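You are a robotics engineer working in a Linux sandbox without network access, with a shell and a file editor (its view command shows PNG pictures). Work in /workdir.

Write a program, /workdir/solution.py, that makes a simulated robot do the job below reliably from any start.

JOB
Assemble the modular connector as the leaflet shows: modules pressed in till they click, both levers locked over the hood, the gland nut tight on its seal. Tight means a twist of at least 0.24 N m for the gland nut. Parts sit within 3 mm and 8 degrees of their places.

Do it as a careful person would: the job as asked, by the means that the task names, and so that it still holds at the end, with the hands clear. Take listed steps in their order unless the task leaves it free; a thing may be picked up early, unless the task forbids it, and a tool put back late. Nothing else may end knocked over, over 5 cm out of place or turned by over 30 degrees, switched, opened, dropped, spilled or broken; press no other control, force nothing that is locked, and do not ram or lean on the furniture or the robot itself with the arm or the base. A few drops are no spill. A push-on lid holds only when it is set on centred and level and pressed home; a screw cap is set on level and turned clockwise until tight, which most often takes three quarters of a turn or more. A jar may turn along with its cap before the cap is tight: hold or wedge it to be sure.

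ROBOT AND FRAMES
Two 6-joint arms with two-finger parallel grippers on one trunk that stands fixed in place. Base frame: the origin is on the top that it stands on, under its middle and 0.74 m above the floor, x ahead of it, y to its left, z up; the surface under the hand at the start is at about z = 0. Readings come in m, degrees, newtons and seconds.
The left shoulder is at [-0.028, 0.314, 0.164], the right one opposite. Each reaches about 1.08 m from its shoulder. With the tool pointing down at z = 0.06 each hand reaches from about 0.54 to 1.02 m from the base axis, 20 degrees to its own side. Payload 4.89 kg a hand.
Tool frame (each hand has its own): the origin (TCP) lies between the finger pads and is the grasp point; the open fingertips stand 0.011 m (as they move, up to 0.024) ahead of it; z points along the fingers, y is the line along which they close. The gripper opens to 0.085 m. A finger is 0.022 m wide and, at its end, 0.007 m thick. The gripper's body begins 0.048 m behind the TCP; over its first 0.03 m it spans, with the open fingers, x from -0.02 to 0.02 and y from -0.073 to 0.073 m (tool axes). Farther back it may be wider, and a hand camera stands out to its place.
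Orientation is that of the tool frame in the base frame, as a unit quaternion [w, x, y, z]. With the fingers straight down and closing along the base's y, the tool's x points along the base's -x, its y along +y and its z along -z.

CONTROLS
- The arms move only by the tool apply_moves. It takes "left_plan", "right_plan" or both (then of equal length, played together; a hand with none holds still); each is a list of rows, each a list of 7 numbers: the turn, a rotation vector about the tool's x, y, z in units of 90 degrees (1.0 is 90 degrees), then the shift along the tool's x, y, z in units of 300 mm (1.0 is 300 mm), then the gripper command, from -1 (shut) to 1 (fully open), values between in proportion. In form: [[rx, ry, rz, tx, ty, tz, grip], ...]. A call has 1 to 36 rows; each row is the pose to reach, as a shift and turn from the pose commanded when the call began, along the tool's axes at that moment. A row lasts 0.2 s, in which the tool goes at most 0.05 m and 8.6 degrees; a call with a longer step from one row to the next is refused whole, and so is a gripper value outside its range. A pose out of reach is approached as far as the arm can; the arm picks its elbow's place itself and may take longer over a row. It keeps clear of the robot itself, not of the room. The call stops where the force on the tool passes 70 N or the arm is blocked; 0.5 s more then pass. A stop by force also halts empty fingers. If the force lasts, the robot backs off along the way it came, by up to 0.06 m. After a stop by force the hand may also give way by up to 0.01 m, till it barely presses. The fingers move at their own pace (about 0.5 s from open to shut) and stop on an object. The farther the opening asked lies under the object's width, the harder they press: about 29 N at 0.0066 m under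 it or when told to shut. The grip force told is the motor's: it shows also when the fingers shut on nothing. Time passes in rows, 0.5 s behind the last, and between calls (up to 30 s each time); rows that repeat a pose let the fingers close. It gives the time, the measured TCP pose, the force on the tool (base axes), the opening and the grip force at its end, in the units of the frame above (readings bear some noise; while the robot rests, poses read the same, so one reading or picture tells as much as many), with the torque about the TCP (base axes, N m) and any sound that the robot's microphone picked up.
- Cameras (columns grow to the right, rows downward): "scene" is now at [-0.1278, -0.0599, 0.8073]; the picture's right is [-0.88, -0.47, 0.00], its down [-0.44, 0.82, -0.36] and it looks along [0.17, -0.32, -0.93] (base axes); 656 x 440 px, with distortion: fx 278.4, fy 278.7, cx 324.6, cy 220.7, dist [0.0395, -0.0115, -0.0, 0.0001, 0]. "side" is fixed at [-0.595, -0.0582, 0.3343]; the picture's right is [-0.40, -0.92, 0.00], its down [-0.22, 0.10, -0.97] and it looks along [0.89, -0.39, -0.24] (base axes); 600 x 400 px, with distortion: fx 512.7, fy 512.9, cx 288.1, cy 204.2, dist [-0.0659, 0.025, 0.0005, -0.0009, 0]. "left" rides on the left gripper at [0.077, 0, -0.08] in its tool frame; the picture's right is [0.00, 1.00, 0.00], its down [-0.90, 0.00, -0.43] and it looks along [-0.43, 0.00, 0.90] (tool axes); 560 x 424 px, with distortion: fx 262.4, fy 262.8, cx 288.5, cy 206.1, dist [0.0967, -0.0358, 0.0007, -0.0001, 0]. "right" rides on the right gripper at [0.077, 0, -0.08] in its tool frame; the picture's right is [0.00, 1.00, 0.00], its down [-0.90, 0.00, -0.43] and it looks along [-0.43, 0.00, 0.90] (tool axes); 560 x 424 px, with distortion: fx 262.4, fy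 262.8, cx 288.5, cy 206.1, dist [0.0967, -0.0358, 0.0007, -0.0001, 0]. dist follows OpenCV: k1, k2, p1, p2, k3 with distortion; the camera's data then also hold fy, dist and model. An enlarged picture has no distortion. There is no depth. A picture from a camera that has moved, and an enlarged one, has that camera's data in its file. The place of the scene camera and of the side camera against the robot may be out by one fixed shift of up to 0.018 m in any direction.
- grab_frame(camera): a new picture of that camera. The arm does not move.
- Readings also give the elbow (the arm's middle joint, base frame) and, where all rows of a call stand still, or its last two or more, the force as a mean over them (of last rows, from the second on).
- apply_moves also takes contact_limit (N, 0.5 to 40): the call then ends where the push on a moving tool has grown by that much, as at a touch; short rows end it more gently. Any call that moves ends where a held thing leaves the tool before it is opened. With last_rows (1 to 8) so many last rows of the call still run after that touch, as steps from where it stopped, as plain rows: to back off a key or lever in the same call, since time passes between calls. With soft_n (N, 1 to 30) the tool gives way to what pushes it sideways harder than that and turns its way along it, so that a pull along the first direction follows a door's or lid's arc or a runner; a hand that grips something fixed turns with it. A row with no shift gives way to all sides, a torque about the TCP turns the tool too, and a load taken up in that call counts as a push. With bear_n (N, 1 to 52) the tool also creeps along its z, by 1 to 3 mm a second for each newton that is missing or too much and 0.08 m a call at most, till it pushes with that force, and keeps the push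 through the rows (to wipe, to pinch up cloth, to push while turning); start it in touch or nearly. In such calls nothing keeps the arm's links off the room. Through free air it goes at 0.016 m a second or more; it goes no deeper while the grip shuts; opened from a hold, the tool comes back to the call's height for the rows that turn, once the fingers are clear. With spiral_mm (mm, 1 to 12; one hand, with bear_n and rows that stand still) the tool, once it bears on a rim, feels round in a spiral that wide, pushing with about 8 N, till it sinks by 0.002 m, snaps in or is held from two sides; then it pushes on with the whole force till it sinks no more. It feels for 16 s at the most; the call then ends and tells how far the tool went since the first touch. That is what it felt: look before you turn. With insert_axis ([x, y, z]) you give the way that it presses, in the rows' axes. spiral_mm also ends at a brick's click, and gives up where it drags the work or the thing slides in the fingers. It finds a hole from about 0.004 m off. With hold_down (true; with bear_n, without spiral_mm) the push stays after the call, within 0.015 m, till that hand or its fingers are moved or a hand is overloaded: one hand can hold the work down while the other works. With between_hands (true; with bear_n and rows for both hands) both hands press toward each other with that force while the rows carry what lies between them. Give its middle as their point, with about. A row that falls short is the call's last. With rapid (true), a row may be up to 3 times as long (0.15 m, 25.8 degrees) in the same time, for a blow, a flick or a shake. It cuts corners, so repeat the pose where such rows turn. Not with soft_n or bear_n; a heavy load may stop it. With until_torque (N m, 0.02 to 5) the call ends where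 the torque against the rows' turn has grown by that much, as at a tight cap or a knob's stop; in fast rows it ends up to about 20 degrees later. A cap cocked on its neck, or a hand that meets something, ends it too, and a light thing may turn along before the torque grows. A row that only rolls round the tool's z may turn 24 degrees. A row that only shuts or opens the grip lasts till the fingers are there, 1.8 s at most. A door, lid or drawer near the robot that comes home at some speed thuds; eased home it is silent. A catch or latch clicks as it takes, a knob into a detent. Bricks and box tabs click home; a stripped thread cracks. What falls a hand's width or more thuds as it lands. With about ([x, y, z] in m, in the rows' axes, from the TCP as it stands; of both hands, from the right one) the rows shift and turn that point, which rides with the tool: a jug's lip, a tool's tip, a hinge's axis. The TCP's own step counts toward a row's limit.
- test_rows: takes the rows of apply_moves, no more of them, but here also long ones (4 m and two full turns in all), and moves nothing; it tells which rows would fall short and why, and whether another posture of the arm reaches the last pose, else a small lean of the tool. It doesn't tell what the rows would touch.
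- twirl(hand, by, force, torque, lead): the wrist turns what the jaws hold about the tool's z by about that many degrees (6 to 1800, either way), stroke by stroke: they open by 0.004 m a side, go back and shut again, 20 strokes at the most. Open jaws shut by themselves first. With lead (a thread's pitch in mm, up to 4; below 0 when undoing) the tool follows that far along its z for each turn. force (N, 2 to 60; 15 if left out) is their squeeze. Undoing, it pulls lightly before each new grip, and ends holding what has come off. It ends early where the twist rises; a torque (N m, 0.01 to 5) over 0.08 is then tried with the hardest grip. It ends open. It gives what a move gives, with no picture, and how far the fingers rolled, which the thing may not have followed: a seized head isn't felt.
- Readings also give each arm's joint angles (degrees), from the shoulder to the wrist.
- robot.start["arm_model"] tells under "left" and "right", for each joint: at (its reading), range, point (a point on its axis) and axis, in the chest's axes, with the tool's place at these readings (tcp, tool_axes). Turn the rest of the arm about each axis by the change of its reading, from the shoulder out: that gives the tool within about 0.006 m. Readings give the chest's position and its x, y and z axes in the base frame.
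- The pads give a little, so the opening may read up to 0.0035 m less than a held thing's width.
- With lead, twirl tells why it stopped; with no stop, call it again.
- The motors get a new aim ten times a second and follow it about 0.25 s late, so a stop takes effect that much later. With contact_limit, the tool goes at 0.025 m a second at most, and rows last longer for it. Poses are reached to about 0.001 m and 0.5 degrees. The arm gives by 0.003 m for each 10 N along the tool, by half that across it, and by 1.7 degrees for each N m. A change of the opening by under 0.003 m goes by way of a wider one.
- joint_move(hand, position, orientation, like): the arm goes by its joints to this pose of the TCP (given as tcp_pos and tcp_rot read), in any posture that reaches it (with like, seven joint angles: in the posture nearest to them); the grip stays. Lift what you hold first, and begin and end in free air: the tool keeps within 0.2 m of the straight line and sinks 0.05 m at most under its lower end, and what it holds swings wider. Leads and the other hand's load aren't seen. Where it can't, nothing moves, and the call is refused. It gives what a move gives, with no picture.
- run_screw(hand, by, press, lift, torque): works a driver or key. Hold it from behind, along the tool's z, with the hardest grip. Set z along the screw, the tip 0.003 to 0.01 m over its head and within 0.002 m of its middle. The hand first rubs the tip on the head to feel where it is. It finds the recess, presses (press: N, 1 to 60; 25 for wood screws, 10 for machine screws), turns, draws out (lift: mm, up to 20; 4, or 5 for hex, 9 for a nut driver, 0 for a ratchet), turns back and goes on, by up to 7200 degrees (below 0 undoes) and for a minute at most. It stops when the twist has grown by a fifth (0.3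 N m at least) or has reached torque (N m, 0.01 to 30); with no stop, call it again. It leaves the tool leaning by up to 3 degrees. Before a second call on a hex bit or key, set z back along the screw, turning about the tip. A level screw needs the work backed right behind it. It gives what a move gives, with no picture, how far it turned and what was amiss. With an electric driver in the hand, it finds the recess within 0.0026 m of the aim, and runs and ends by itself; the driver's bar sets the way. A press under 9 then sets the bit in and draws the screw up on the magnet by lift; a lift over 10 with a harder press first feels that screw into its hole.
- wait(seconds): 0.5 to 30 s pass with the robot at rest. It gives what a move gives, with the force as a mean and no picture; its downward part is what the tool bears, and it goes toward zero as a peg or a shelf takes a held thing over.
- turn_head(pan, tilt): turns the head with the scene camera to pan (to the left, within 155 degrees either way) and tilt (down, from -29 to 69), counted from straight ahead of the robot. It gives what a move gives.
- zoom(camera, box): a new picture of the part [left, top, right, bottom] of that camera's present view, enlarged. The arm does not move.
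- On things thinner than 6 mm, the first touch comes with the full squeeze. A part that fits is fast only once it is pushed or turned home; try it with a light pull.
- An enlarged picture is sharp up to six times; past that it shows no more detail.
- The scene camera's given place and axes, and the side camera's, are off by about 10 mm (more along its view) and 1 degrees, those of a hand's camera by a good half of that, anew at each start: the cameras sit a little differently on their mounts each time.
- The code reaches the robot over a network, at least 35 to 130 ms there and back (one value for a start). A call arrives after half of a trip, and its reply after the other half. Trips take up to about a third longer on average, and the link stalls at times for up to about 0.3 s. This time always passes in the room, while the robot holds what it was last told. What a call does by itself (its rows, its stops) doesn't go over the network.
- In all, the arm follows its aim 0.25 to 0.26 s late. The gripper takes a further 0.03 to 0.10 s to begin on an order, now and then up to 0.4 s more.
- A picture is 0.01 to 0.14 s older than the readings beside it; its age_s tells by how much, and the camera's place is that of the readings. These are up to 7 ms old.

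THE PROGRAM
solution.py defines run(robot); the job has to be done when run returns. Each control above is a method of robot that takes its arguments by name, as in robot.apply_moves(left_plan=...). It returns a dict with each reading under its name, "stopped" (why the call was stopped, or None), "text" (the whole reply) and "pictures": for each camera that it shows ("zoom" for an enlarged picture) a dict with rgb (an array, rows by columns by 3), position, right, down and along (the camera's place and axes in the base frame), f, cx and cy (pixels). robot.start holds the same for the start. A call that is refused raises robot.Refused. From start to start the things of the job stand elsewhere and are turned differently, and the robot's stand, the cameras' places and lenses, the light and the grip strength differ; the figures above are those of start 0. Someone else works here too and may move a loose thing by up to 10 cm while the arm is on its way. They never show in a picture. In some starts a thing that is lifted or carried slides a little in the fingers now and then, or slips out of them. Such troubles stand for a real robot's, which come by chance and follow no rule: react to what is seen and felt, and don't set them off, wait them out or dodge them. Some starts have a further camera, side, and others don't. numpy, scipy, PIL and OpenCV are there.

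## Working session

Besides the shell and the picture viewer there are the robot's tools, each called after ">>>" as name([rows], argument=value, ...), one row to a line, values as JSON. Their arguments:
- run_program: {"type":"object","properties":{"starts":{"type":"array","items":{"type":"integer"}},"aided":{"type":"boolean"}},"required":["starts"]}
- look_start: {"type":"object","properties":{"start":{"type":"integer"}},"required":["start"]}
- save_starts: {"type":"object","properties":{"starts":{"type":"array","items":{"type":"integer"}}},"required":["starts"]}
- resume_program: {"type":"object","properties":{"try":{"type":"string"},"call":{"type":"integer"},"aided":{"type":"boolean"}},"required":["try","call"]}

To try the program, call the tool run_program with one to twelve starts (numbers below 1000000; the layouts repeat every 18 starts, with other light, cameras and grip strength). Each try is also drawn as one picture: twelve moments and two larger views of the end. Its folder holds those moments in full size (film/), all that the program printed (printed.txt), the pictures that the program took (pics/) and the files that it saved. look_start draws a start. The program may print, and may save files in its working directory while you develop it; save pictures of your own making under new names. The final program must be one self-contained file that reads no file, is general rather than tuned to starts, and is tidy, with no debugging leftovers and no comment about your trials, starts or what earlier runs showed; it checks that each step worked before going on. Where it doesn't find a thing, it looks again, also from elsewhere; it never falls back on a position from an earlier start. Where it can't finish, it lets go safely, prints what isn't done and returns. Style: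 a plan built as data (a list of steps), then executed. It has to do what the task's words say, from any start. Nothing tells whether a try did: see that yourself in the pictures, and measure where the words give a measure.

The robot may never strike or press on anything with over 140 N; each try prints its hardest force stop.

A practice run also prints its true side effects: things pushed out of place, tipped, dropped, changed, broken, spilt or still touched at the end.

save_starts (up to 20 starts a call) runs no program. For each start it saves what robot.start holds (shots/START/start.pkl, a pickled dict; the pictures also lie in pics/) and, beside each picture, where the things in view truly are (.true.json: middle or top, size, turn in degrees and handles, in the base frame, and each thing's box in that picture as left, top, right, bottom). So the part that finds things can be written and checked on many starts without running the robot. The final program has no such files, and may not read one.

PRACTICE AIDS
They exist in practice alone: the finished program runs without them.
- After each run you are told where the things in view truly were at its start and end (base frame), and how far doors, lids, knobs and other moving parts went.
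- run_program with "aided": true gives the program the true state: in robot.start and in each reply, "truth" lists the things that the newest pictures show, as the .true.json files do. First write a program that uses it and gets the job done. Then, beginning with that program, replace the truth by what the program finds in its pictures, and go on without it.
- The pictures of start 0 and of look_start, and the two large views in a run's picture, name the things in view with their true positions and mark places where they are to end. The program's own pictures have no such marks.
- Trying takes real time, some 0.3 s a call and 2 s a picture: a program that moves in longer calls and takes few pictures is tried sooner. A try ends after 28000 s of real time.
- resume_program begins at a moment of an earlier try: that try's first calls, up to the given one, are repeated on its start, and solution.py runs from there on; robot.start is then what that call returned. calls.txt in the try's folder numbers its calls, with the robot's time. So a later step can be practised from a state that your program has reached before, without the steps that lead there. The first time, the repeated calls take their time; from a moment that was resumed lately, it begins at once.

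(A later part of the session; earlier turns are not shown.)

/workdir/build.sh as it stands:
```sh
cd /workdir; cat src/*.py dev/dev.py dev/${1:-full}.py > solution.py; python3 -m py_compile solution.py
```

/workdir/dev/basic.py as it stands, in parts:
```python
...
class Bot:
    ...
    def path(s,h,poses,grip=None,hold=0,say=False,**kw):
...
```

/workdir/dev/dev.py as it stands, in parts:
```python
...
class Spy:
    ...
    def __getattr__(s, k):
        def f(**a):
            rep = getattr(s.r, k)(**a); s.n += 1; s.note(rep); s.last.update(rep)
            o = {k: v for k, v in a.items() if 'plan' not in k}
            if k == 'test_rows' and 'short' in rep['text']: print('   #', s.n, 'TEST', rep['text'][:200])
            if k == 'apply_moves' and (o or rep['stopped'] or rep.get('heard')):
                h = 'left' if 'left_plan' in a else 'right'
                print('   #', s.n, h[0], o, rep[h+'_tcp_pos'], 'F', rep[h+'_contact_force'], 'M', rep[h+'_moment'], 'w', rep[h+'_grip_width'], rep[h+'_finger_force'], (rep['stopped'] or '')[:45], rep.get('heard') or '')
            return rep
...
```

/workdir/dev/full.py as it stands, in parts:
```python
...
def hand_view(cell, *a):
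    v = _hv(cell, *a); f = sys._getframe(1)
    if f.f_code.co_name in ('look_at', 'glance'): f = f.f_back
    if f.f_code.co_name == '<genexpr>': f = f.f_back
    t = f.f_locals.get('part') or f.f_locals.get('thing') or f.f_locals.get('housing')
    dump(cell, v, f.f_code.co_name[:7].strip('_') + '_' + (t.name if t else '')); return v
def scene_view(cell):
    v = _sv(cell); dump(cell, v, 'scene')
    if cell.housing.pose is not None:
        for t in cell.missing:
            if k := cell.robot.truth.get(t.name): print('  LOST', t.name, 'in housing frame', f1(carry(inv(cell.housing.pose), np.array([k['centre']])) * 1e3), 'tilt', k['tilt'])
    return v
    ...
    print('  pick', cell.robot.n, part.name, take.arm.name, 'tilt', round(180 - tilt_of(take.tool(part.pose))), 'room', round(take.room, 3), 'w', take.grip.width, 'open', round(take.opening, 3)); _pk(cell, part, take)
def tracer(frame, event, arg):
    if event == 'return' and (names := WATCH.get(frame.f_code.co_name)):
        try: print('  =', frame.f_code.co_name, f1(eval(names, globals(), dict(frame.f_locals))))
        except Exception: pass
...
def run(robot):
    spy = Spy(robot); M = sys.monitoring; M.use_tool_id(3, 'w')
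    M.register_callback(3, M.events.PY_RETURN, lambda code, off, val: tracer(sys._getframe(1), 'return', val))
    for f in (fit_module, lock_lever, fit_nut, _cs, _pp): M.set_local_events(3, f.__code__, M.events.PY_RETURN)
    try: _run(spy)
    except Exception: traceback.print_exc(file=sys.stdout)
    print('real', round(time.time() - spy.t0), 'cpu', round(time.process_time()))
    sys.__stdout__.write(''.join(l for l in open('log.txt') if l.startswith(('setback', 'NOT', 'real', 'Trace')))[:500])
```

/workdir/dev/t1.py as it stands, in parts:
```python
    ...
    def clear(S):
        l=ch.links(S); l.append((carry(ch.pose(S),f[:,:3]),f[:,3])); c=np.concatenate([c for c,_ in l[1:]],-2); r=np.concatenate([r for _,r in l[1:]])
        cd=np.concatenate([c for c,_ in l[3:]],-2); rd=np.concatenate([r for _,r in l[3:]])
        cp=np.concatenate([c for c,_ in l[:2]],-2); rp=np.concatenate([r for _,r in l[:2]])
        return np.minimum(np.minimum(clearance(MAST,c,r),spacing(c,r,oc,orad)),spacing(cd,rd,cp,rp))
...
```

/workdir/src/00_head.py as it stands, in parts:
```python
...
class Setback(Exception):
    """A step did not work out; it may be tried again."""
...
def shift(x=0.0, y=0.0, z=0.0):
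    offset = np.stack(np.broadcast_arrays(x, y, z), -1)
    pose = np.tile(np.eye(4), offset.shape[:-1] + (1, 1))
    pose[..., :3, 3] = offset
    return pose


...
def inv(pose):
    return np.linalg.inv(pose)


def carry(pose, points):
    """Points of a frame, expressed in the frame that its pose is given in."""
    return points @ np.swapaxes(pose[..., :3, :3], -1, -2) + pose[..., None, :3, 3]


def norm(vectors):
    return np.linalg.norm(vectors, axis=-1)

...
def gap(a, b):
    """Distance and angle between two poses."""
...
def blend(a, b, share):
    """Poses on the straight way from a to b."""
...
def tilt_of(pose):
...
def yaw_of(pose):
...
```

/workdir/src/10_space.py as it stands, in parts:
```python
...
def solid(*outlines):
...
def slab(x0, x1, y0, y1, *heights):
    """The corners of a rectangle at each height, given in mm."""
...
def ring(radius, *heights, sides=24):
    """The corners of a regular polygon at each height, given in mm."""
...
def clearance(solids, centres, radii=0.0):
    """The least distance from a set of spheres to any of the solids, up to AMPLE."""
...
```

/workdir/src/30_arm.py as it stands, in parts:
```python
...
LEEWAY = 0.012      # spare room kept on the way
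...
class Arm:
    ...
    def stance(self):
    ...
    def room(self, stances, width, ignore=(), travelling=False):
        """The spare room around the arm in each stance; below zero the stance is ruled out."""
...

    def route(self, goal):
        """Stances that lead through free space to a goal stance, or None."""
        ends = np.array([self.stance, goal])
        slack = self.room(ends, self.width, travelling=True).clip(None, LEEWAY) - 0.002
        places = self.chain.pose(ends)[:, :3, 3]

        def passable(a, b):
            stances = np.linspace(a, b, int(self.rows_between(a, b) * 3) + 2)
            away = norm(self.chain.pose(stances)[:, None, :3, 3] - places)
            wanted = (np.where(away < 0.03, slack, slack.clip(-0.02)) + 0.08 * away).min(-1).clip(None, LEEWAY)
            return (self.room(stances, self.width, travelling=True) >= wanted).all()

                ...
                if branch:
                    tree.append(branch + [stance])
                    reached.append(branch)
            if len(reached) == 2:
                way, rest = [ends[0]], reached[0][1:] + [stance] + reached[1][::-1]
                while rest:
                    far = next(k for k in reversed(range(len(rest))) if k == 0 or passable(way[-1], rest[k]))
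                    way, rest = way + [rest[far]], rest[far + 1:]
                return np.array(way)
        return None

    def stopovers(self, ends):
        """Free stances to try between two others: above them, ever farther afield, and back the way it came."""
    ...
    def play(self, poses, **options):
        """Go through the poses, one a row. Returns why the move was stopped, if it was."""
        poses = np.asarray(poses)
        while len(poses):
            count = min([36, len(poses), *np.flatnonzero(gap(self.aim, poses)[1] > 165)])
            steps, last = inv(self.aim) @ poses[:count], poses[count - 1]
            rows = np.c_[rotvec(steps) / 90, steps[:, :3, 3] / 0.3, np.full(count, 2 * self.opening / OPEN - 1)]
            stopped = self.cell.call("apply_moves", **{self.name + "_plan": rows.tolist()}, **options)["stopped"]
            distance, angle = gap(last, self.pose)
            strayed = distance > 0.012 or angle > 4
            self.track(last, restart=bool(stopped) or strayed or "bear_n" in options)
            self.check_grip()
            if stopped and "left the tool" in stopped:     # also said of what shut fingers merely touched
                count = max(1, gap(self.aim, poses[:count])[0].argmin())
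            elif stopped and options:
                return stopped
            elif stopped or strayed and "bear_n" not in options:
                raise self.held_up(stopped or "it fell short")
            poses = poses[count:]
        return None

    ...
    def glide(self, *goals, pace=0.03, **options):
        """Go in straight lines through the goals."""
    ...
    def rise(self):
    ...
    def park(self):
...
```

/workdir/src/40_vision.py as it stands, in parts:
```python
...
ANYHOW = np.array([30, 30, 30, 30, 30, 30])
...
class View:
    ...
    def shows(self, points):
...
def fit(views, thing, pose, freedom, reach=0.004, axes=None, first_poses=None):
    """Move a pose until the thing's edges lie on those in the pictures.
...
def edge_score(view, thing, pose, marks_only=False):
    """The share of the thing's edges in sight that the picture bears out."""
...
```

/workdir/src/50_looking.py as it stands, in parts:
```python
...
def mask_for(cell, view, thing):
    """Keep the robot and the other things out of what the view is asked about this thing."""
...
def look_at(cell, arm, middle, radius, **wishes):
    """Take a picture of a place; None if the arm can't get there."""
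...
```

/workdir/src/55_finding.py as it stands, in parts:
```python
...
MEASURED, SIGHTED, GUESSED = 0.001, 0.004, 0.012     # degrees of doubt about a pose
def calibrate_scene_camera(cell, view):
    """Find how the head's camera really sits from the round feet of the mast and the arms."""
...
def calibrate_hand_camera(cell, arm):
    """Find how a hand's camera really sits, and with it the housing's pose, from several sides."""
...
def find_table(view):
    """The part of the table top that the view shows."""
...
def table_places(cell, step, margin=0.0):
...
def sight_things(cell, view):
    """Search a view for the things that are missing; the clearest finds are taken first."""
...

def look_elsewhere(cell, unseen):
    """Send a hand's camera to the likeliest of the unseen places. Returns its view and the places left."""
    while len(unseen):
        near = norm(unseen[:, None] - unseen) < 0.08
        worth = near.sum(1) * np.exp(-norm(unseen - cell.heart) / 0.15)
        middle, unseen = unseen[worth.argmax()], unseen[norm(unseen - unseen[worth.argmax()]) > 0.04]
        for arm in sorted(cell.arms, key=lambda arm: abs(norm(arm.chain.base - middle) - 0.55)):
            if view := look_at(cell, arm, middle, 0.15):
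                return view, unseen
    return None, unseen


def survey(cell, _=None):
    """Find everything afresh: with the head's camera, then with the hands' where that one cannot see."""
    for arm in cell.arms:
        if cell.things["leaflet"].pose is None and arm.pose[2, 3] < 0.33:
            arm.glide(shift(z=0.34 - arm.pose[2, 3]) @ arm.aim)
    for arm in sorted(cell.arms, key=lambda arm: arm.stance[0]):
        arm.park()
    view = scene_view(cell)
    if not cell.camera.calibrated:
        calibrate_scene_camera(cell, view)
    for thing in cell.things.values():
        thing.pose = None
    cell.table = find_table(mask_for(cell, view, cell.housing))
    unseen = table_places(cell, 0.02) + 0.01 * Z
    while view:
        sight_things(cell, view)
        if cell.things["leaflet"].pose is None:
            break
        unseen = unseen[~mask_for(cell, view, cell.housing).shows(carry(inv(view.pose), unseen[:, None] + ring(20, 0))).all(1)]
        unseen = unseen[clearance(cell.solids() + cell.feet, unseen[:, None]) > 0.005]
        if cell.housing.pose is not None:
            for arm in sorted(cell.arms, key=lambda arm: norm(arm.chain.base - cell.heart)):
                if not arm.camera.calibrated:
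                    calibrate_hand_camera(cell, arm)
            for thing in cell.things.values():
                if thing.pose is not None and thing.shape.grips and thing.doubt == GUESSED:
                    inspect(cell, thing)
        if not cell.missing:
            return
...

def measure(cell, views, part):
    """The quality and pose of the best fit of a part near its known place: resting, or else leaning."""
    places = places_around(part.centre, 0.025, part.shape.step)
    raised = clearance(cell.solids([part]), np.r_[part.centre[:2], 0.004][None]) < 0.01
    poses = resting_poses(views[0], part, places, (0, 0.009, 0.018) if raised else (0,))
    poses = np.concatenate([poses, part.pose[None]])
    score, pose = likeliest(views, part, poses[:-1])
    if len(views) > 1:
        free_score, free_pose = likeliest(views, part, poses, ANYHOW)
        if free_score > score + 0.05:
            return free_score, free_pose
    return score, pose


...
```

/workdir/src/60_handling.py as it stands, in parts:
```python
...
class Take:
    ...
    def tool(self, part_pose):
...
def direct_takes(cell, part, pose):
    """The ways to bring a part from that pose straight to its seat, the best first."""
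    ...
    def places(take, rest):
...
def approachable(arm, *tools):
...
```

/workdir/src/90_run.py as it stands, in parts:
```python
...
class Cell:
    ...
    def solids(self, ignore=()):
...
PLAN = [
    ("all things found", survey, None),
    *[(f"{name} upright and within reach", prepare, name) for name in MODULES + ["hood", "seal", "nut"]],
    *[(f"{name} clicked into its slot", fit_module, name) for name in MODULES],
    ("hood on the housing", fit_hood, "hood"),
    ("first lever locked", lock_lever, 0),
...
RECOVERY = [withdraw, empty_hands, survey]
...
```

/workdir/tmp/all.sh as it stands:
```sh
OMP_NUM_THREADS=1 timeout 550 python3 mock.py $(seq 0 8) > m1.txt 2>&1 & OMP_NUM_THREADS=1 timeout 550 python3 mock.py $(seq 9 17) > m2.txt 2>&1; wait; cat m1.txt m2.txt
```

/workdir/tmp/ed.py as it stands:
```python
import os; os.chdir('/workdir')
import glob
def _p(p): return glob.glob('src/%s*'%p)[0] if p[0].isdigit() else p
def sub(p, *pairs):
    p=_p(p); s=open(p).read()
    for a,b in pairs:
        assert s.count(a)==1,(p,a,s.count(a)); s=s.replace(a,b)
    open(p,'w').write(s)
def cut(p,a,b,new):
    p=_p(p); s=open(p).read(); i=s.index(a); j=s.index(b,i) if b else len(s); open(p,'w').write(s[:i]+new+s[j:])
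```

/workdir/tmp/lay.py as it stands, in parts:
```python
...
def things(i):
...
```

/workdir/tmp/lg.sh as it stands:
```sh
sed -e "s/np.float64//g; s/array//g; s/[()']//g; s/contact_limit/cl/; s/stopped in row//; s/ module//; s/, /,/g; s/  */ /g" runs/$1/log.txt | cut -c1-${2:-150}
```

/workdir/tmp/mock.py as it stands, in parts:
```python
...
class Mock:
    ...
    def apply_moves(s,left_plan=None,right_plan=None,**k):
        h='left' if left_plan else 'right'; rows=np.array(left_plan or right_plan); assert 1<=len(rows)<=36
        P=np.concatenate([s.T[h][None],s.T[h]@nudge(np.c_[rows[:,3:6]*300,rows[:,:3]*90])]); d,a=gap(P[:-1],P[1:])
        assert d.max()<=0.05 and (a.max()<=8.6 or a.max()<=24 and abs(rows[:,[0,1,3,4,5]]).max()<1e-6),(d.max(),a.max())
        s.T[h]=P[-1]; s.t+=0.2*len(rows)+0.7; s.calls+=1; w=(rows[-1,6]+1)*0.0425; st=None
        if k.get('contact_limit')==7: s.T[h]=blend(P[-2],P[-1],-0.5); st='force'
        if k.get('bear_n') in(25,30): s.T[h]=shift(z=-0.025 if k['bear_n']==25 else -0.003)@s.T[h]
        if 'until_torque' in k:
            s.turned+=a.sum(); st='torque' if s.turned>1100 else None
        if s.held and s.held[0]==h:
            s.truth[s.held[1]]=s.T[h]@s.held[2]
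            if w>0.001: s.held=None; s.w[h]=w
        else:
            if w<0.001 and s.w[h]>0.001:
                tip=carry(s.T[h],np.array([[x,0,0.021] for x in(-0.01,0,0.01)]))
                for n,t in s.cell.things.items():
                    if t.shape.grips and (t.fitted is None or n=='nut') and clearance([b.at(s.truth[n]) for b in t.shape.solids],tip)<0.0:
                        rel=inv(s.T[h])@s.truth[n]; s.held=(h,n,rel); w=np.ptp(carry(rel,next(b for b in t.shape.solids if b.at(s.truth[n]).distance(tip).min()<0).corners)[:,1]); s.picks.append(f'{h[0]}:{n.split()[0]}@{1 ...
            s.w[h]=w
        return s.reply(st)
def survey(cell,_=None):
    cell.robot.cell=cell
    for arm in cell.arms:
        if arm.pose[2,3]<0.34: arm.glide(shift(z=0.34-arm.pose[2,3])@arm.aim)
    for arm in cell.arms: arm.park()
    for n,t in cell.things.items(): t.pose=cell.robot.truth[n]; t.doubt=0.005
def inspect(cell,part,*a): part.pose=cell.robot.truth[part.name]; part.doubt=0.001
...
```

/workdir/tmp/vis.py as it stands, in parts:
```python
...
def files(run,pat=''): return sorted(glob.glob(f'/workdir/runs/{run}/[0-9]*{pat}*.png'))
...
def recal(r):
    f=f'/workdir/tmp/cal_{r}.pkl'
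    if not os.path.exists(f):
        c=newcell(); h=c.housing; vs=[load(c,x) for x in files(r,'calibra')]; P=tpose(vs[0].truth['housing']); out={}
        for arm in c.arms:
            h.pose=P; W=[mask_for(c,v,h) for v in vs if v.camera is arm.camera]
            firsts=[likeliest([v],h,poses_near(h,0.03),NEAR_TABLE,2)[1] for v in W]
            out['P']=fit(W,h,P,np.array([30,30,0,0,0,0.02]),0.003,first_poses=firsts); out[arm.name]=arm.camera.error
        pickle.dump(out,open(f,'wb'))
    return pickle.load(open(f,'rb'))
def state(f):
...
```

```bash
cd /workdir; tail -8 runs/020_start2/log.txt | cut -c1-200; bash tmp/lg.sh 020_start17 | sed -n 9,26p; tail -1 runs/020_start17/log.txt
```

```text
    ~~~~~~~~^^^^^^^^^^^^^^^^^^
  File "solution.py", line 1375, in set_down
    view = mask_for(cell, hand_view(cell, arm, take.goal[:3, 3], 0.12), None)
  File "solution.py", line 962, in mask_for
    view.paint(view.taken, [points for other, points in others if other.colour == thing.colour], margin, 1)
                                                                                  ^^^^^^^^^^^^
AttributeError: 'NoneType' object has no attribute 'colour'
real 76 cpu 11
 inspect 44 grey err [0.8 -0.5 -0.0] z 21 tilt 0.0/0 yaw 73.8/72
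 pick 44 grey left tilt 0 room 0.011 w 0.03 open 0.054
 confirm 46 grey [-0.3 0.1] 0.96 err [0.5 -0.5 0.0] z 21 tilt 0.0/0 yaw 72.9/72
 # 48 l {cl: 6} [0.3413,-0.1081,0.0526] F [-0.4,0.4,0.5] M [-0.01,-0.02,-0.02] w 0.0544 0.0 
 confirm 53 housing [-0.4 0.4] 1.00 err [-0.6 0.2 3.0] z 27 tilt 0.0/0 yaw 97.3/97
 load 54 grey True [1.7 0.3 -0.4] lean -0.0 err [-0.8 0.1 1.3] z 104 tilt 0.3/0 yaw 96.9/-84
 # 56 l {cl: 5} [0.1662,0.0348,0.1015] F [-0.6,-0.6,0.2] M [0.02,0.03,0.02] w 0.0302 27.1 
 # 58 l {bear_n: 5} [0.166,0.0339,0.0908] F [-1.0,1.0,4.6] M [0.02,0.05,0.0] w 0.0302 27.0 
 # 59 l {bear_n: 25} [0.1664,0.0338,0.0764] F [-2.9,5.7,25.4] M [0.07,0.11,-0.05] w 0.0302 26.4 snap
setback: the left arm was held up: it fell short
 LOST grey in housing frame [-27.4 -0.1 45.0] tilt 0
 inspect 127 grey NONE true [0.167,0.028,0.045],0
 inspect 224 grey NONE true [0.167,0.028,0.045],0
setback: not found: grey
 LOST grey in housing frame [-26.9 -0.1 45.0] tilt 0
 inspect 379 grey NONE true [0.167,0.028,0.045],0
 inspect 459 grey NONE true [0.167,0.028,0.045],0
setback: not found: grey
real 2482 cpu 634
```

```bash
cd /workdir && python3 - <<'EOF'
import sys; sys.path.insert(0,'/workdir/tmp')
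from ed import *
sub('30',('''            distance, angle = gap(last, self.pose)
            strayed = distance > 0.012 or angle > 4
''','''            distance, angle = np.minimum(gap(last, self.pose), np.multiply(gap(last, self.aim), 0.9))
            strayed = distance > 0.012 or angle > 4
'''))
sub('60',('''    view = mask_for(cell, hand_view(cell, arm, take.goal[:3, 3], 0.12), None)
''','''    view = mask_for(cell, hand_view(cell, arm, take.goal[:3, 3], 0.12), cell.housing)
'''))
cut('55',"def look_elsewhere(","def measure(",'''def look_elsewhere(cell, unseen):
    """Send a hand's camera to the likeliest of the unseen places. Returns its view and the places left."""
    while len(unseen):
        near = norm(unseen[:, None] - unseen) < 0.08
        worth = np.sqrt(near.sum(1)) * np.exp(-norm(unseen - cell.heart) / 0.15)
        middle, unseen = unseen[worth.argmax()], unseen[norm(unseen - unseen[worth.argmax()]) > 0.06]
        for arm in sorted(cell.arms, key=lambda arm: abs(norm(arm.chain.base - middle) - 0.55)):
            if view := look_at(cell, arm, middle, 0.15):
                return view, unseen
    return None, unseen


def search_connector(cell, part):
    """Look for a part in or over a seat."""
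    views = []
    for _ in range(2):
        views += filter(None, [look_at(cell, cell.working_arm, cell.housing.centre + 0.03 * Z, 0.11,
                                       ignore=cell.assembly, earlier=views)])
    fits = [(0.6, None)]
    for other, height in itertools.product(cell.things.values(), (0, 0.008, 0.016)) if views else ():
        if other.shape is part.shape and other.fitted is None:
            for seat in cell.housing.pose @ other.seats[:2]:
                pose = fit([mask_for(cell, view, part) for view in views], part.close_up, shift(z=height) @ seat, ANYHOW / 10)
                fits.append((np.mean([edge_score(view, part.close_up, pose) for view in views]), pose))
    part.pose, part.doubt = max(fits, key=lambda found: found[0])[1], MEASURED


def survey(cell, _=None):
    """Find everything afresh: with the head's camera, then with the hands' where that one cannot see."""
    for arm in cell.arms:
        if cell.things["leaflet"].pose is None and arm.pose[2, 3] < 0.33:
            arm.glide(shift(z=0.34 - arm.pose[2, 3]) @ arm.aim)
    for arm in sorted(cell.arms, key=lambda arm: arm.stance[0]):
        arm.park()
    view = scene_view(cell)
    if not cell.camera.calibrated:
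        calibrate_scene_camera(cell, view)
    for thing in cell.things.values():
        thing.pose = None
    cell.table = find_table(mask_for(cell, view, cell.housing))
    unseen = table_places(cell, 0.02) + 0.01 * Z
    for _ in range(14):
        sight_things(cell, view)
        if cell.things["leaflet"].pose is None:
            break
        mask_for(cell, view, cell.housing)
        unseen = unseen[~view.shows(carry(inv(view.pose), unseen[:, None] + ring(20, 0))).all(1)]
        unseen = unseen[clearance(cell.solids() + cell.feet, unseen[:, None]) > 0.005]
        if cell.housing.pose is not None:
            for arm in sorted(cell.arms, key=lambda arm: norm(arm.chain.base - cell.heart)):
                if not arm.camera.calibrated:
                    calibrate_hand_camera(cell, arm)
            for thing in cell.things.values():
                if thing.pose is not None and thing.shape.grips and thing.doubt == GUESSED:
                    inspect(cell, thing)
        if not cell.missing:
            return
        view, unseen = look_elsewhere(cell, unseen)
        if not view:
            break
    raise Setback("not found: " + ", ".join(thing.name for thing in cell.missing))


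''')
cut('55',"def search_connector(","def survey(","")
sub('dev/full.py',("def tracer(",'''_le = look_elsewhere
def look_elsewhere(cell, unseen):
    cell.looks = getattr(cell, 'looks', 0) + 1
    if cell.looks > 9: raise RuntimeError('dev cap on looks: ' + str([t.name for t in cell.missing]))
    return _le(cell, unseen)
def tracer('''),("'real', 'Trace')","'real', 'Trace', 'Runtime')"),("('setback', 'NOT',","('setback',"),("    sys.__stdout__.write(","    sys.__stdout__.write([l for l in open('log.txt') if l.startswith(('done', 'real'))][-2:][0])\n    sys.__stdout__.write("))
sub('dev/dev.py',("            rep = getattr(s.r, k)","            if time.time() - s.t0 > 1800: raise RuntimeError('dev cap on time')\n            rep = getattr(s.r, k)"))
cut('tmp/mock.py',"        if k.get('contact_limit')==7","        if 'until_torque'","""        if k.get('contact_limit')==7: s.T[h]=blend(P[-2],P[-1],-0.5); st='force'
        if 'bear_n' in k and 'until_torque' not in k:
            if s.held: s.T[h]=shift(z=s.cell.things[s.held[1]].seats[0][2,3]-(s.T[h]@s.held[2])[2,3])@s.T[h]
            else: s.T[h][2,3]=0.0896
""")
cut('tmp/mock.py',"    for n,t in cell.things.items(): t.pose=cell",None,"""    for n,t in cell.things.items(): t.pose=cell.robot.truth[n]; t.doubt=0.004
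    cell.table=solid(slab(*TABLE,-1000,1000))
TABLE=-280,620,-750,750
def inspect(cell,part,*a): part.pose=cell.robot.truth[part.name]; part.doubt=0.001
class V:
    pose=shift()
    def share(s,*a): return 1,1
lib.PLAN[0]=('found',survey,None); lib.RECOVERY[-1]=survey; lib.ATTEMPTS=1
lib.inspect=inspect; lib.confirm=lib.glance=lambda *a:None; lib.check_load=lambda *a:True; lib.check_seated=lambda c,arm,*a:arm.rise(); lib.hand_view=lib.mask_for=lambda *a:V()
OUT=[]; lib.print=lambda *a:OUT.append(a)
if __name__=='__main__':
  for i in map(int,sys.argv[1:]):
    m=Mock(i); t=time.time(); OUT.clear(); run(m)
    print(i,[str(a[1]) for a in OUT if a[0]=='setback:'],f'cpu {time.time()-t:.0f} sim {m.t:.0f} calls {m.calls}',' '.join(m.picks),flush=True)
""")
EOF
cd tmp; cat > v15.py <<'EOF'
from vis import *
for r in ('020_start1','020_start17','018_start0'):
    c,v=state(files(r,'scene')[0]); calibrate_scene_camera(c,v); t=find_table(mask_for(c,v,c.housing)); print(t.corners.min(0),t.corners.max(0))
EOF
python3 v15.py; bash all.sh
```

```text
[-0.29 -0.44 -1.  ] [0.73 0.84 1.  ]
[-0.26 -0.64 -1.  ] [0.44 0.74 1.  ]
[-0.24 -0.85 -1.  ] [0.82 0.44 1.  ]
0 [] cpu 6 sim 553 calls 190 r:orange@10 r:green@10 r:seal@10 l:grey@0 l:orange@0 l:green@0 l:blue@0 l:hood@0 l:seal@0 l:nut@0 . . . .
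1 [] cpu 3 sim 479 calls 173 l:grey@30 r:blue@40 r:grey@0 r:orange@0 r:green@0 r:blue@0 r:hood@0 r:seal@0 r:nut@0 . . . .
2 [] cpu 2 sim 442 calls 164 l:nut@20 r:grey@0 r:orange@0 r:green@0 r:blue@0 r:hood@0 r:seal@0 r:nut@0 . . . .
3 [] cpu 3 sim 503 calls 185 l:grey@0 l:orange@0 r:grey@0 r:orange@0 r:green@0 r:blue@0 r:hood@0 r:seal@0 r:nut@0 . . . . .
4 [] cpu 11 sim 606 calls 207 l:orange@0 l:green@10 l:hood@0 l:seal@30 r:grey@0 r:orange@0 r:green@0 r:blue@0 r:hood@0 r:seal@0 r:nut@0 . . . .
5 [] cpu 5 sim 534 calls 185 l:grey@0 l:orange@30 l:blue@0 r:grey@0 r:orange@0 r:green@0 r:blue@0 r:hood@0 r:seal@0 r:nut@0 . . . .
6 [] cpu 37 sim 583 calls 206 r:blue@20 l:grey@0 l:orange@0 l:green@20 l:green@0 l:blue@0 l:hood@20 l:hood@0 l:seal@0 l:nut@10 l:nut@0 . . . .
7 [] cpu 7 sim 607 calls 212 r:grey@0 r:orange@0 r:hood@20 r:seal@0 l:grey@0 l:orange@0 l:green@0 l:blue@0 l:hood@0 l:seal@0 l:nut@0 . . . . . .
8 ['the left arm was held up: the fingers did not close squarely on the hood'] cpu 1 sim 51 calls 15 l:hood@10
9 [] cpu 13 sim 725 calls 232 r:orange@10 l:green@10 l:green@30 l:blue@10 r:hood@0 r:nut@30 l:grey@0 l:orange@0 l:green@0 l:blue@0 l:hood@0 l:seal@0 l:nut@0 . . . .
10 [] cpu 6 sim 572 calls 210 l:grey@10 l:orange@0 l:green@0 l:seal@0 r:grey@0 r:orange@0 r:green@0 r:blue@0 r:hood@0 r:seal@0 r:nut@0 . . . . . .
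11 [] cpu 7 sim 540 calls 190 l:grey@0 l:orange@30 l:green@30 r:grey@0 r:orange@0 r:green@0 r:blue@0 r:hood@0 r:seal@0 r:nut@0 . . . .
12 [] cpu 23 sim 534 calls 191 l:orange@30 r:grey@20 l:grey@0 l:orange@0 l:green@0 l:blue@0 l:hood@20 l:hood@0 l:seal@0 l:nut@0 . . . .
13 [] cpu 8 sim 584 calls 202 l:orange@30 l:green@10 l:blue@10 l:seal@0 r:grey@0 r:orange@0 r:green@0 r:blue@0 r:hood@0 r:seal@0 r:nut@0 . . . .
14 [] cpu 2 sim 489 calls 178 l:orange@10 l:nut@10 r:grey@0 r:orange@0 r:green@0 r:blue@0 r:hood@0 r:seal@0 r:nut@0 . . . .
15 ['the green module could not be brought within reach'] cpu 32 sim 218 calls 65 l:green@0 l:green@10 l:green@10 l:green@10 l:green@10
16 [] cpu 7 sim 531 calls 184 l:grey@20 l:seal@30 r:grey@0 r:orange@0 r:green@0 r:blue@0 r:hood@0 r:seal@0 r:nut@0 . . . .
17 [] cpu 22 sim 504 calls 181 l:grey@0 l:orange@0 l:green@0 l:blue@0 l:hood@10 l:hood@0 l:seal@30 l:seal@0 l:nut@0 . . . .
```

```bash
cd /workdir/tmp && cat > m3.py <<'EOF'
from mock import *
_ct=lib.choose_take
def ct(cell,part):
    d=direct_takes(cell,part,part.pose); t,direct=_ct(cell,part)
    print(part.name,part.pose[:2,3].round(3),round(tilt_of(part.pose)),'direct',len(d),[(k.arm.name,approachable(k.arm,k.tool(part.pose)),approachable(k.arm,cell.housing.pose@k.goal@k.hold),round(k.room,3)) for k in d[:2]],'->',t.arm.name,t.grip.width,round(t.room,3),t.goal[:2,3].round(3)); return t,direct
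lib.choose_take=ct
for i in map(int,sys.argv[1:]): m=Mock(i); print(i,m.truth['housing'][:2,3]); run(m)
EOF
OMP_NUM_THREADS=1 python3 m3.py 15 8 17 | sed 's/np.float64//g' | cut -c1-170
```

```text
15 [0.114 0.188]
green module [-0.014  0.117] 0 direct 0 [] -> left 0.03 0.025 [ 0.15  -0.045]
green module [ 0.15  -0.045] 0 direct 8 [('right', True, False, (0.014)), ('right', True, False, (0.013))] -> left 0.03 0.025 [ 0.15  -0.045]
green module [ 0.15  -0.045] 0 direct 8 [('right', True, False, (0.014)), ('right', True, False, (0.013))] -> left 0.03 0.025 [ 0.15  -0.045]
green module [ 0.15  -0.045] 0 direct 8 [('right', True, False, (0.014)), ('right', True, False, (0.013))] -> left 0.03 0.025 [ 0.15  -0.045]
green module [ 0.15  -0.045] 0 direct 8 [('right', True, False, (0.014)), ('right', True, False, (0.013))] -> left 0.03 0.025 [ 0.15  -0.045]
8 [0.183 0.045]
hood [0.034 0.1  ] 0 direct 0 [] -> left 0.0246 0.038 [0.36 0.12]
17 [0.164 0.055]
grey module [ 0.343 -0.103] 0 direct 16 [('left', True, True, (0.01)), ('left', True, True, (0.01))] -> left 0.03 0.01 [-0.027  0.   ]
orange module [ 0.316 -0.055] 0 direct 12 [('left', True, True, (0.035)), ('left', True, True, (0.035))] -> left 0.03 0.035 [-0.009  0.   ]
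green module [0.314 0.151] 0 direct 16 [('left', True, True, (0.043)), ('left', True, True, (0.043))] -> left 0.03 0.043 [0.009 0.   ]
blue module [ 0.273 -0.209] 0 direct 16 [('left', True, True, (0.032)), ('left', True, True, (0.032))] -> left 0.03 0.032 [0.027 0.   ]
hood [0.252 0.278] 0 direct 8 [('right', False, False, (0.018)), ('right', False, False, (0.018))] -> left 0.043 0.029 [0.33 0.06]
hood [0.33 0.06] 0 direct 12 [('left', True, True, (0.03)), ('left', True, True, (0.03))] -> left 0.043 0.03 [0. 0.]
seal [0.132 0.291] 0 direct 26 [('right', False, False, (0.019)), ('right', False, False, (0.016))] -> left 0.016 0.027 [0.3   0.015]
seal [0.3   0.015] 0 direct 92 [('left', True, True, (0.037)), ('left', True, True, (0.039))] -> left 0.016 0.037 [0. 0.]
nut [0.002 0.144] 0 direct 12 [('left', True, True, (0.03)), ('left', True, True, (0.027))] -> left 0.03 0.03 [0. 0.]
```

```bash
cd /workdir/tmp && cat > m4.py <<'EOF'
from mock import *
np.set_printoptions(suppress=True,precision=3,linewidth=170)
_r=Arm.route; seen=[]
def route(s,goal):
    r=_r(s,goal)
    if r is None and len(seen)<2:
        seen.append(1); ends=np.array([s.stance,goal]); print(s.name,ends,s.room(ends,s.width,travelling=True),s.width,len(s.stopovers(ends)))
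        print(s.room(np.linspace(*ends,30),s.width,travelling=True))
        for k,d in enumerate([5,.03,.03,10,10,20]): print(k,s.room(goal+np.outer([-3,-2,-1,1,2,3],np.eye(6)[k]*d),s.width,travelling=True))
    return r
Arm.route=route
for i in map(int,sys.argv[1:]): seen[:]=[1]; m=Mock(i); print(i,m.truth['leaflet'][:2,3],yaw_of(m.truth['leaflet'])); run(m)
EOF
OMP_NUM_THREADS=1 python3 m4.py 15 17
```

```text
15 [-0.166 -0.05 ] 89.00000000000001
right [[-160.       0.4      0.42    -0.       0.      -0.   ]
 [  72.694    0.609    0.213    0.      -0.     158.694]] [0.043 0.041] 0.085 70
[0.043 0.043 0.043 0.043 0.043 0.043 0.043 0.043 0.043 0.043 0.043 0.043 0.043 0.043 0.043 0.043 0.043 0.043 0.043 0.043 0.043 0.043 0.043 0.043 0.043 0.036 0.024 0.013
 0.02  0.041]
0 [0.011 0.015 0.028 0.042 0.022 0.002]
1 [ 0.026  0.041  0.041  0.027  0.007 -0.008]
2 [-0.031 -0.001  0.029  0.041  0.041  0.041]
3 [0.021 0.03  0.036 0.041 0.041 0.041]
4 [0.041 0.041 0.041 0.041 0.036 0.037]
5 [ 0.041  0.041  0.041 -1.    -1.    -1.   ]
17 [-0.166 -0.05 ] 89.00000000000001
right [[-160.       0.4      0.42    -0.       0.      -0.   ]
 [  63.942    0.712    0.207   -0.       0.     -30.058]] [0.043 0.018] 0.085 70
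[0.043 0.043 0.043 0.043 0.043 0.043 0.043 0.043 0.043 0.043 0.043 0.043 0.043 0.043 0.043 0.043 0.043 0.043 0.043 0.043 0.043 0.043 0.043 0.043 0.043 0.043 0.035 0.024
 0.013 0.018]
0 [ 0.024  0.016  0.01   0.031  0.    -0.019]
1 [0.018 0.018 0.018 0.018 0.018 0.018]
2 [-0.037 -0.007  0.018  0.018  0.018  0.018]
3 [0.018 0.018 0.018 0.018 0.018 0.018]
4 [0.018 0.018 0.018 0.018 0.018 0.011]
5 [0.018 0.018 0.018 0.018 0.018 0.018]
```

```bash
cd /workdir/tmp && sed -i 's/^        print(s.room(np.linspace.*/        r=s.room(np.linspace(*ends,300),s.width,travelling=True); print(r.min(),r.argmin()); S=np.array(s.stopovers(ends)); print(S[:6]); print(np.array([[s.room(np.linspace(e,x,150),s.width,travelling=True).min() for x in S[:14]] for e in ends])); r=None/; /for k,d in/d' m4.py; OMP_NUM_THREADS=1 python3 m4.py 15
```

```text
15 [-0.166 -0.05 ] 89.00000000000001
right [[-160.       0.4      0.42    -0.       0.      -0.   ]
 [  72.694    0.609    0.213    0.      -0.     158.694]] [0.043 0.041] 0.085 70
0.008922665986096479 283
[[-160.       0.4      0.47    -0.       0.      -0.   ]
 [  72.694    0.609    0.263    0.      -0.     158.694]
 [-160.       0.4      0.47     0.       0.      -0.   ]
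 [-160.       0.4      0.5      0.       0.      -0.   ]
 [  72.694    0.609    0.463    0.       0.     158.694]
 [  15.695    0.533    0.295   -3.981   -3.681   93.925]]
[[0.043 0.009 0.043 0.043 0.009 0.043 0.043 0.043 0.043 0.043 0.043 0.009 0.008 0.043]
 [0.009 0.041 0.009 0.009 0.041 0.009 0.009 0.009 0.009 0.008 0.008 0.036 0.041 0.008]]
```

```bash
cd /workdir/tmp && python3 - <<'EOF'
from ed import *
sub('30',('''    def route(self, goal):
        """Stances that lead through free space to a goal stance, or None."""''','''    def route(self, goal, leeway=LEEWAY):
        """Stances that lead through free space to a goal stance, or None."""'''),
(".clip(None, LEEWAY) - 0.002",".clip(None, leeway) - 0.002"),(".min(-1).clip(None, LEEWAY)",".min(-1).clip(None, leeway)"),
('''                return np.array(way)
        return None''','''                return np.array(way)
        return self.route(goal, 0.002) if leeway == LEEWAY else None'''))
sub('tmp/mock.py',("w=np.ptp(carry(rel,next(b for b in t.shape.solids if","w=np.ptp(carry(rel,next(b for b in t.shape.solids[::-1 if n=='hood' and rel[2,3]>0.075 else 1] if"))
EOF
bash all.sh | cut -c1-200
```

```text
0 [] cpu 6 sim 553 calls 190 r:orange@10 r:green@10 r:seal@10 l:grey@0 l:orange@0 l:green@0 l:blue@0 l:hood@0 l:seal@0 l:nut@0 . . . .
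1 [] cpu 4 sim 479 calls 173 l:grey@30 r:blue@40 r:grey@0 r:orange@0 r:green@0 r:blue@0 r:hood@0 r:seal@0 r:nut@0 . . . .
2 [] cpu 2 sim 442 calls 164 l:nut@20 r:grey@0 r:orange@0 r:green@0 r:blue@0 r:hood@0 r:seal@0 r:nut@0 . . . .
3 [] cpu 4 sim 503 calls 185 l:grey@0 l:orange@0 r:grey@0 r:orange@0 r:green@0 r:blue@0 r:hood@0 r:seal@0 r:nut@0 . . . . .
4 [] cpu 16 sim 606 calls 207 l:orange@0 l:green@10 l:hood@0 l:seal@30 r:grey@0 r:orange@0 r:green@0 r:blue@0 r:hood@0 r:seal@0 r:nut@0 . . . .
5 [] cpu 6 sim 534 calls 185 l:grey@0 l:orange@30 l:blue@0 r:grey@0 r:orange@0 r:green@0 r:blue@0 r:hood@0 r:seal@0 r:nut@0 . . . .
6 [] cpu 15 sim 527 calls 178 r:blue@20 l:grey@0 l:orange@0 r:green@0 l:blue@0 r:hood@0 l:seal@0 r:nut@0 . . . .
7 [] cpu 8 sim 607 calls 212 r:grey@0 r:orange@0 r:hood@20 r:seal@0 l:grey@0 l:orange@0 l:green@0 l:blue@0 l:hood@0 l:seal@0 l:nut@0 . . . . . .
8 [] cpu 7 sim 454 calls 168 l:hood@10 l:grey@0 l:orange@0 l:green@0 l:blue@0 l:hood@0 r:seal@0 l:nut@0 . . . .
9 [] cpu 19 sim 725 calls 232 r:orange@10 l:green@10 l:green@30 l:blue@10 r:hood@0 r:nut@30 l:grey@0 l:orange@0 l:green@0 l:blue@0 l:hood@0 l:seal@0 l:nut@0 . . . .
10 [] cpu 7 sim 572 calls 210 l:grey@10 l:orange@0 l:green@0 l:seal@0 r:grey@0 r:orange@0 r:green@0 r:blue@0 r:hood@0 r:seal@0 r:nut@0 . . . . . .
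11 [] cpu 8 sim 540 calls 190 l:grey@0 l:orange@30 l:green@30 r:grey@0 r:orange@0 r:green@0 r:blue@0 r:hood@0 r:seal@0 r:nut@0 . . . .
12 [] cpu 9 sim 486 calls 171 l:orange@30 r:grey@0 l:orange@0 l:green@0 l:blue@0 r:hood@0 l:seal@0 l:nut@0 . . . .
13 [] cpu 9 sim 584 calls 202 l:orange@30 l:green@10 l:blue@10 l:seal@0 r:grey@0 r:orange@0 r:green@0 r:blue@0 r:hood@0 r:seal@0 r:nut@0 . . . .
14 [] cpu 3 sim 489 calls 178 l:orange@10 l:nut@10 r:grey@0 r:orange@0 r:green@0 r:blue@0 r:hood@0 r:seal@0 r:nut@0 . . . .
15 [] cpu 14 sim 489 calls 177 l:green@0 l:blue@30 r:grey@0 r:orange@0 r:green@0 r:blue@0 r:hood@0 r:seal@0 r:nut@0 . . . .
16 [] cpu 11 sim 531 calls 184 l:grey@20 l:seal@30 r:grey@0 r:orange@0 r:green@0 r:blue@0 r:hood@0 r:seal@0 r:nut@0 . . . .
17 [] cpu 7 sim 475 calls 164 l:grey@0 l:orange@0 l:green@0 l:blue@0 r:hood@0 r:seal@0 l:nut@0 . . . .
```

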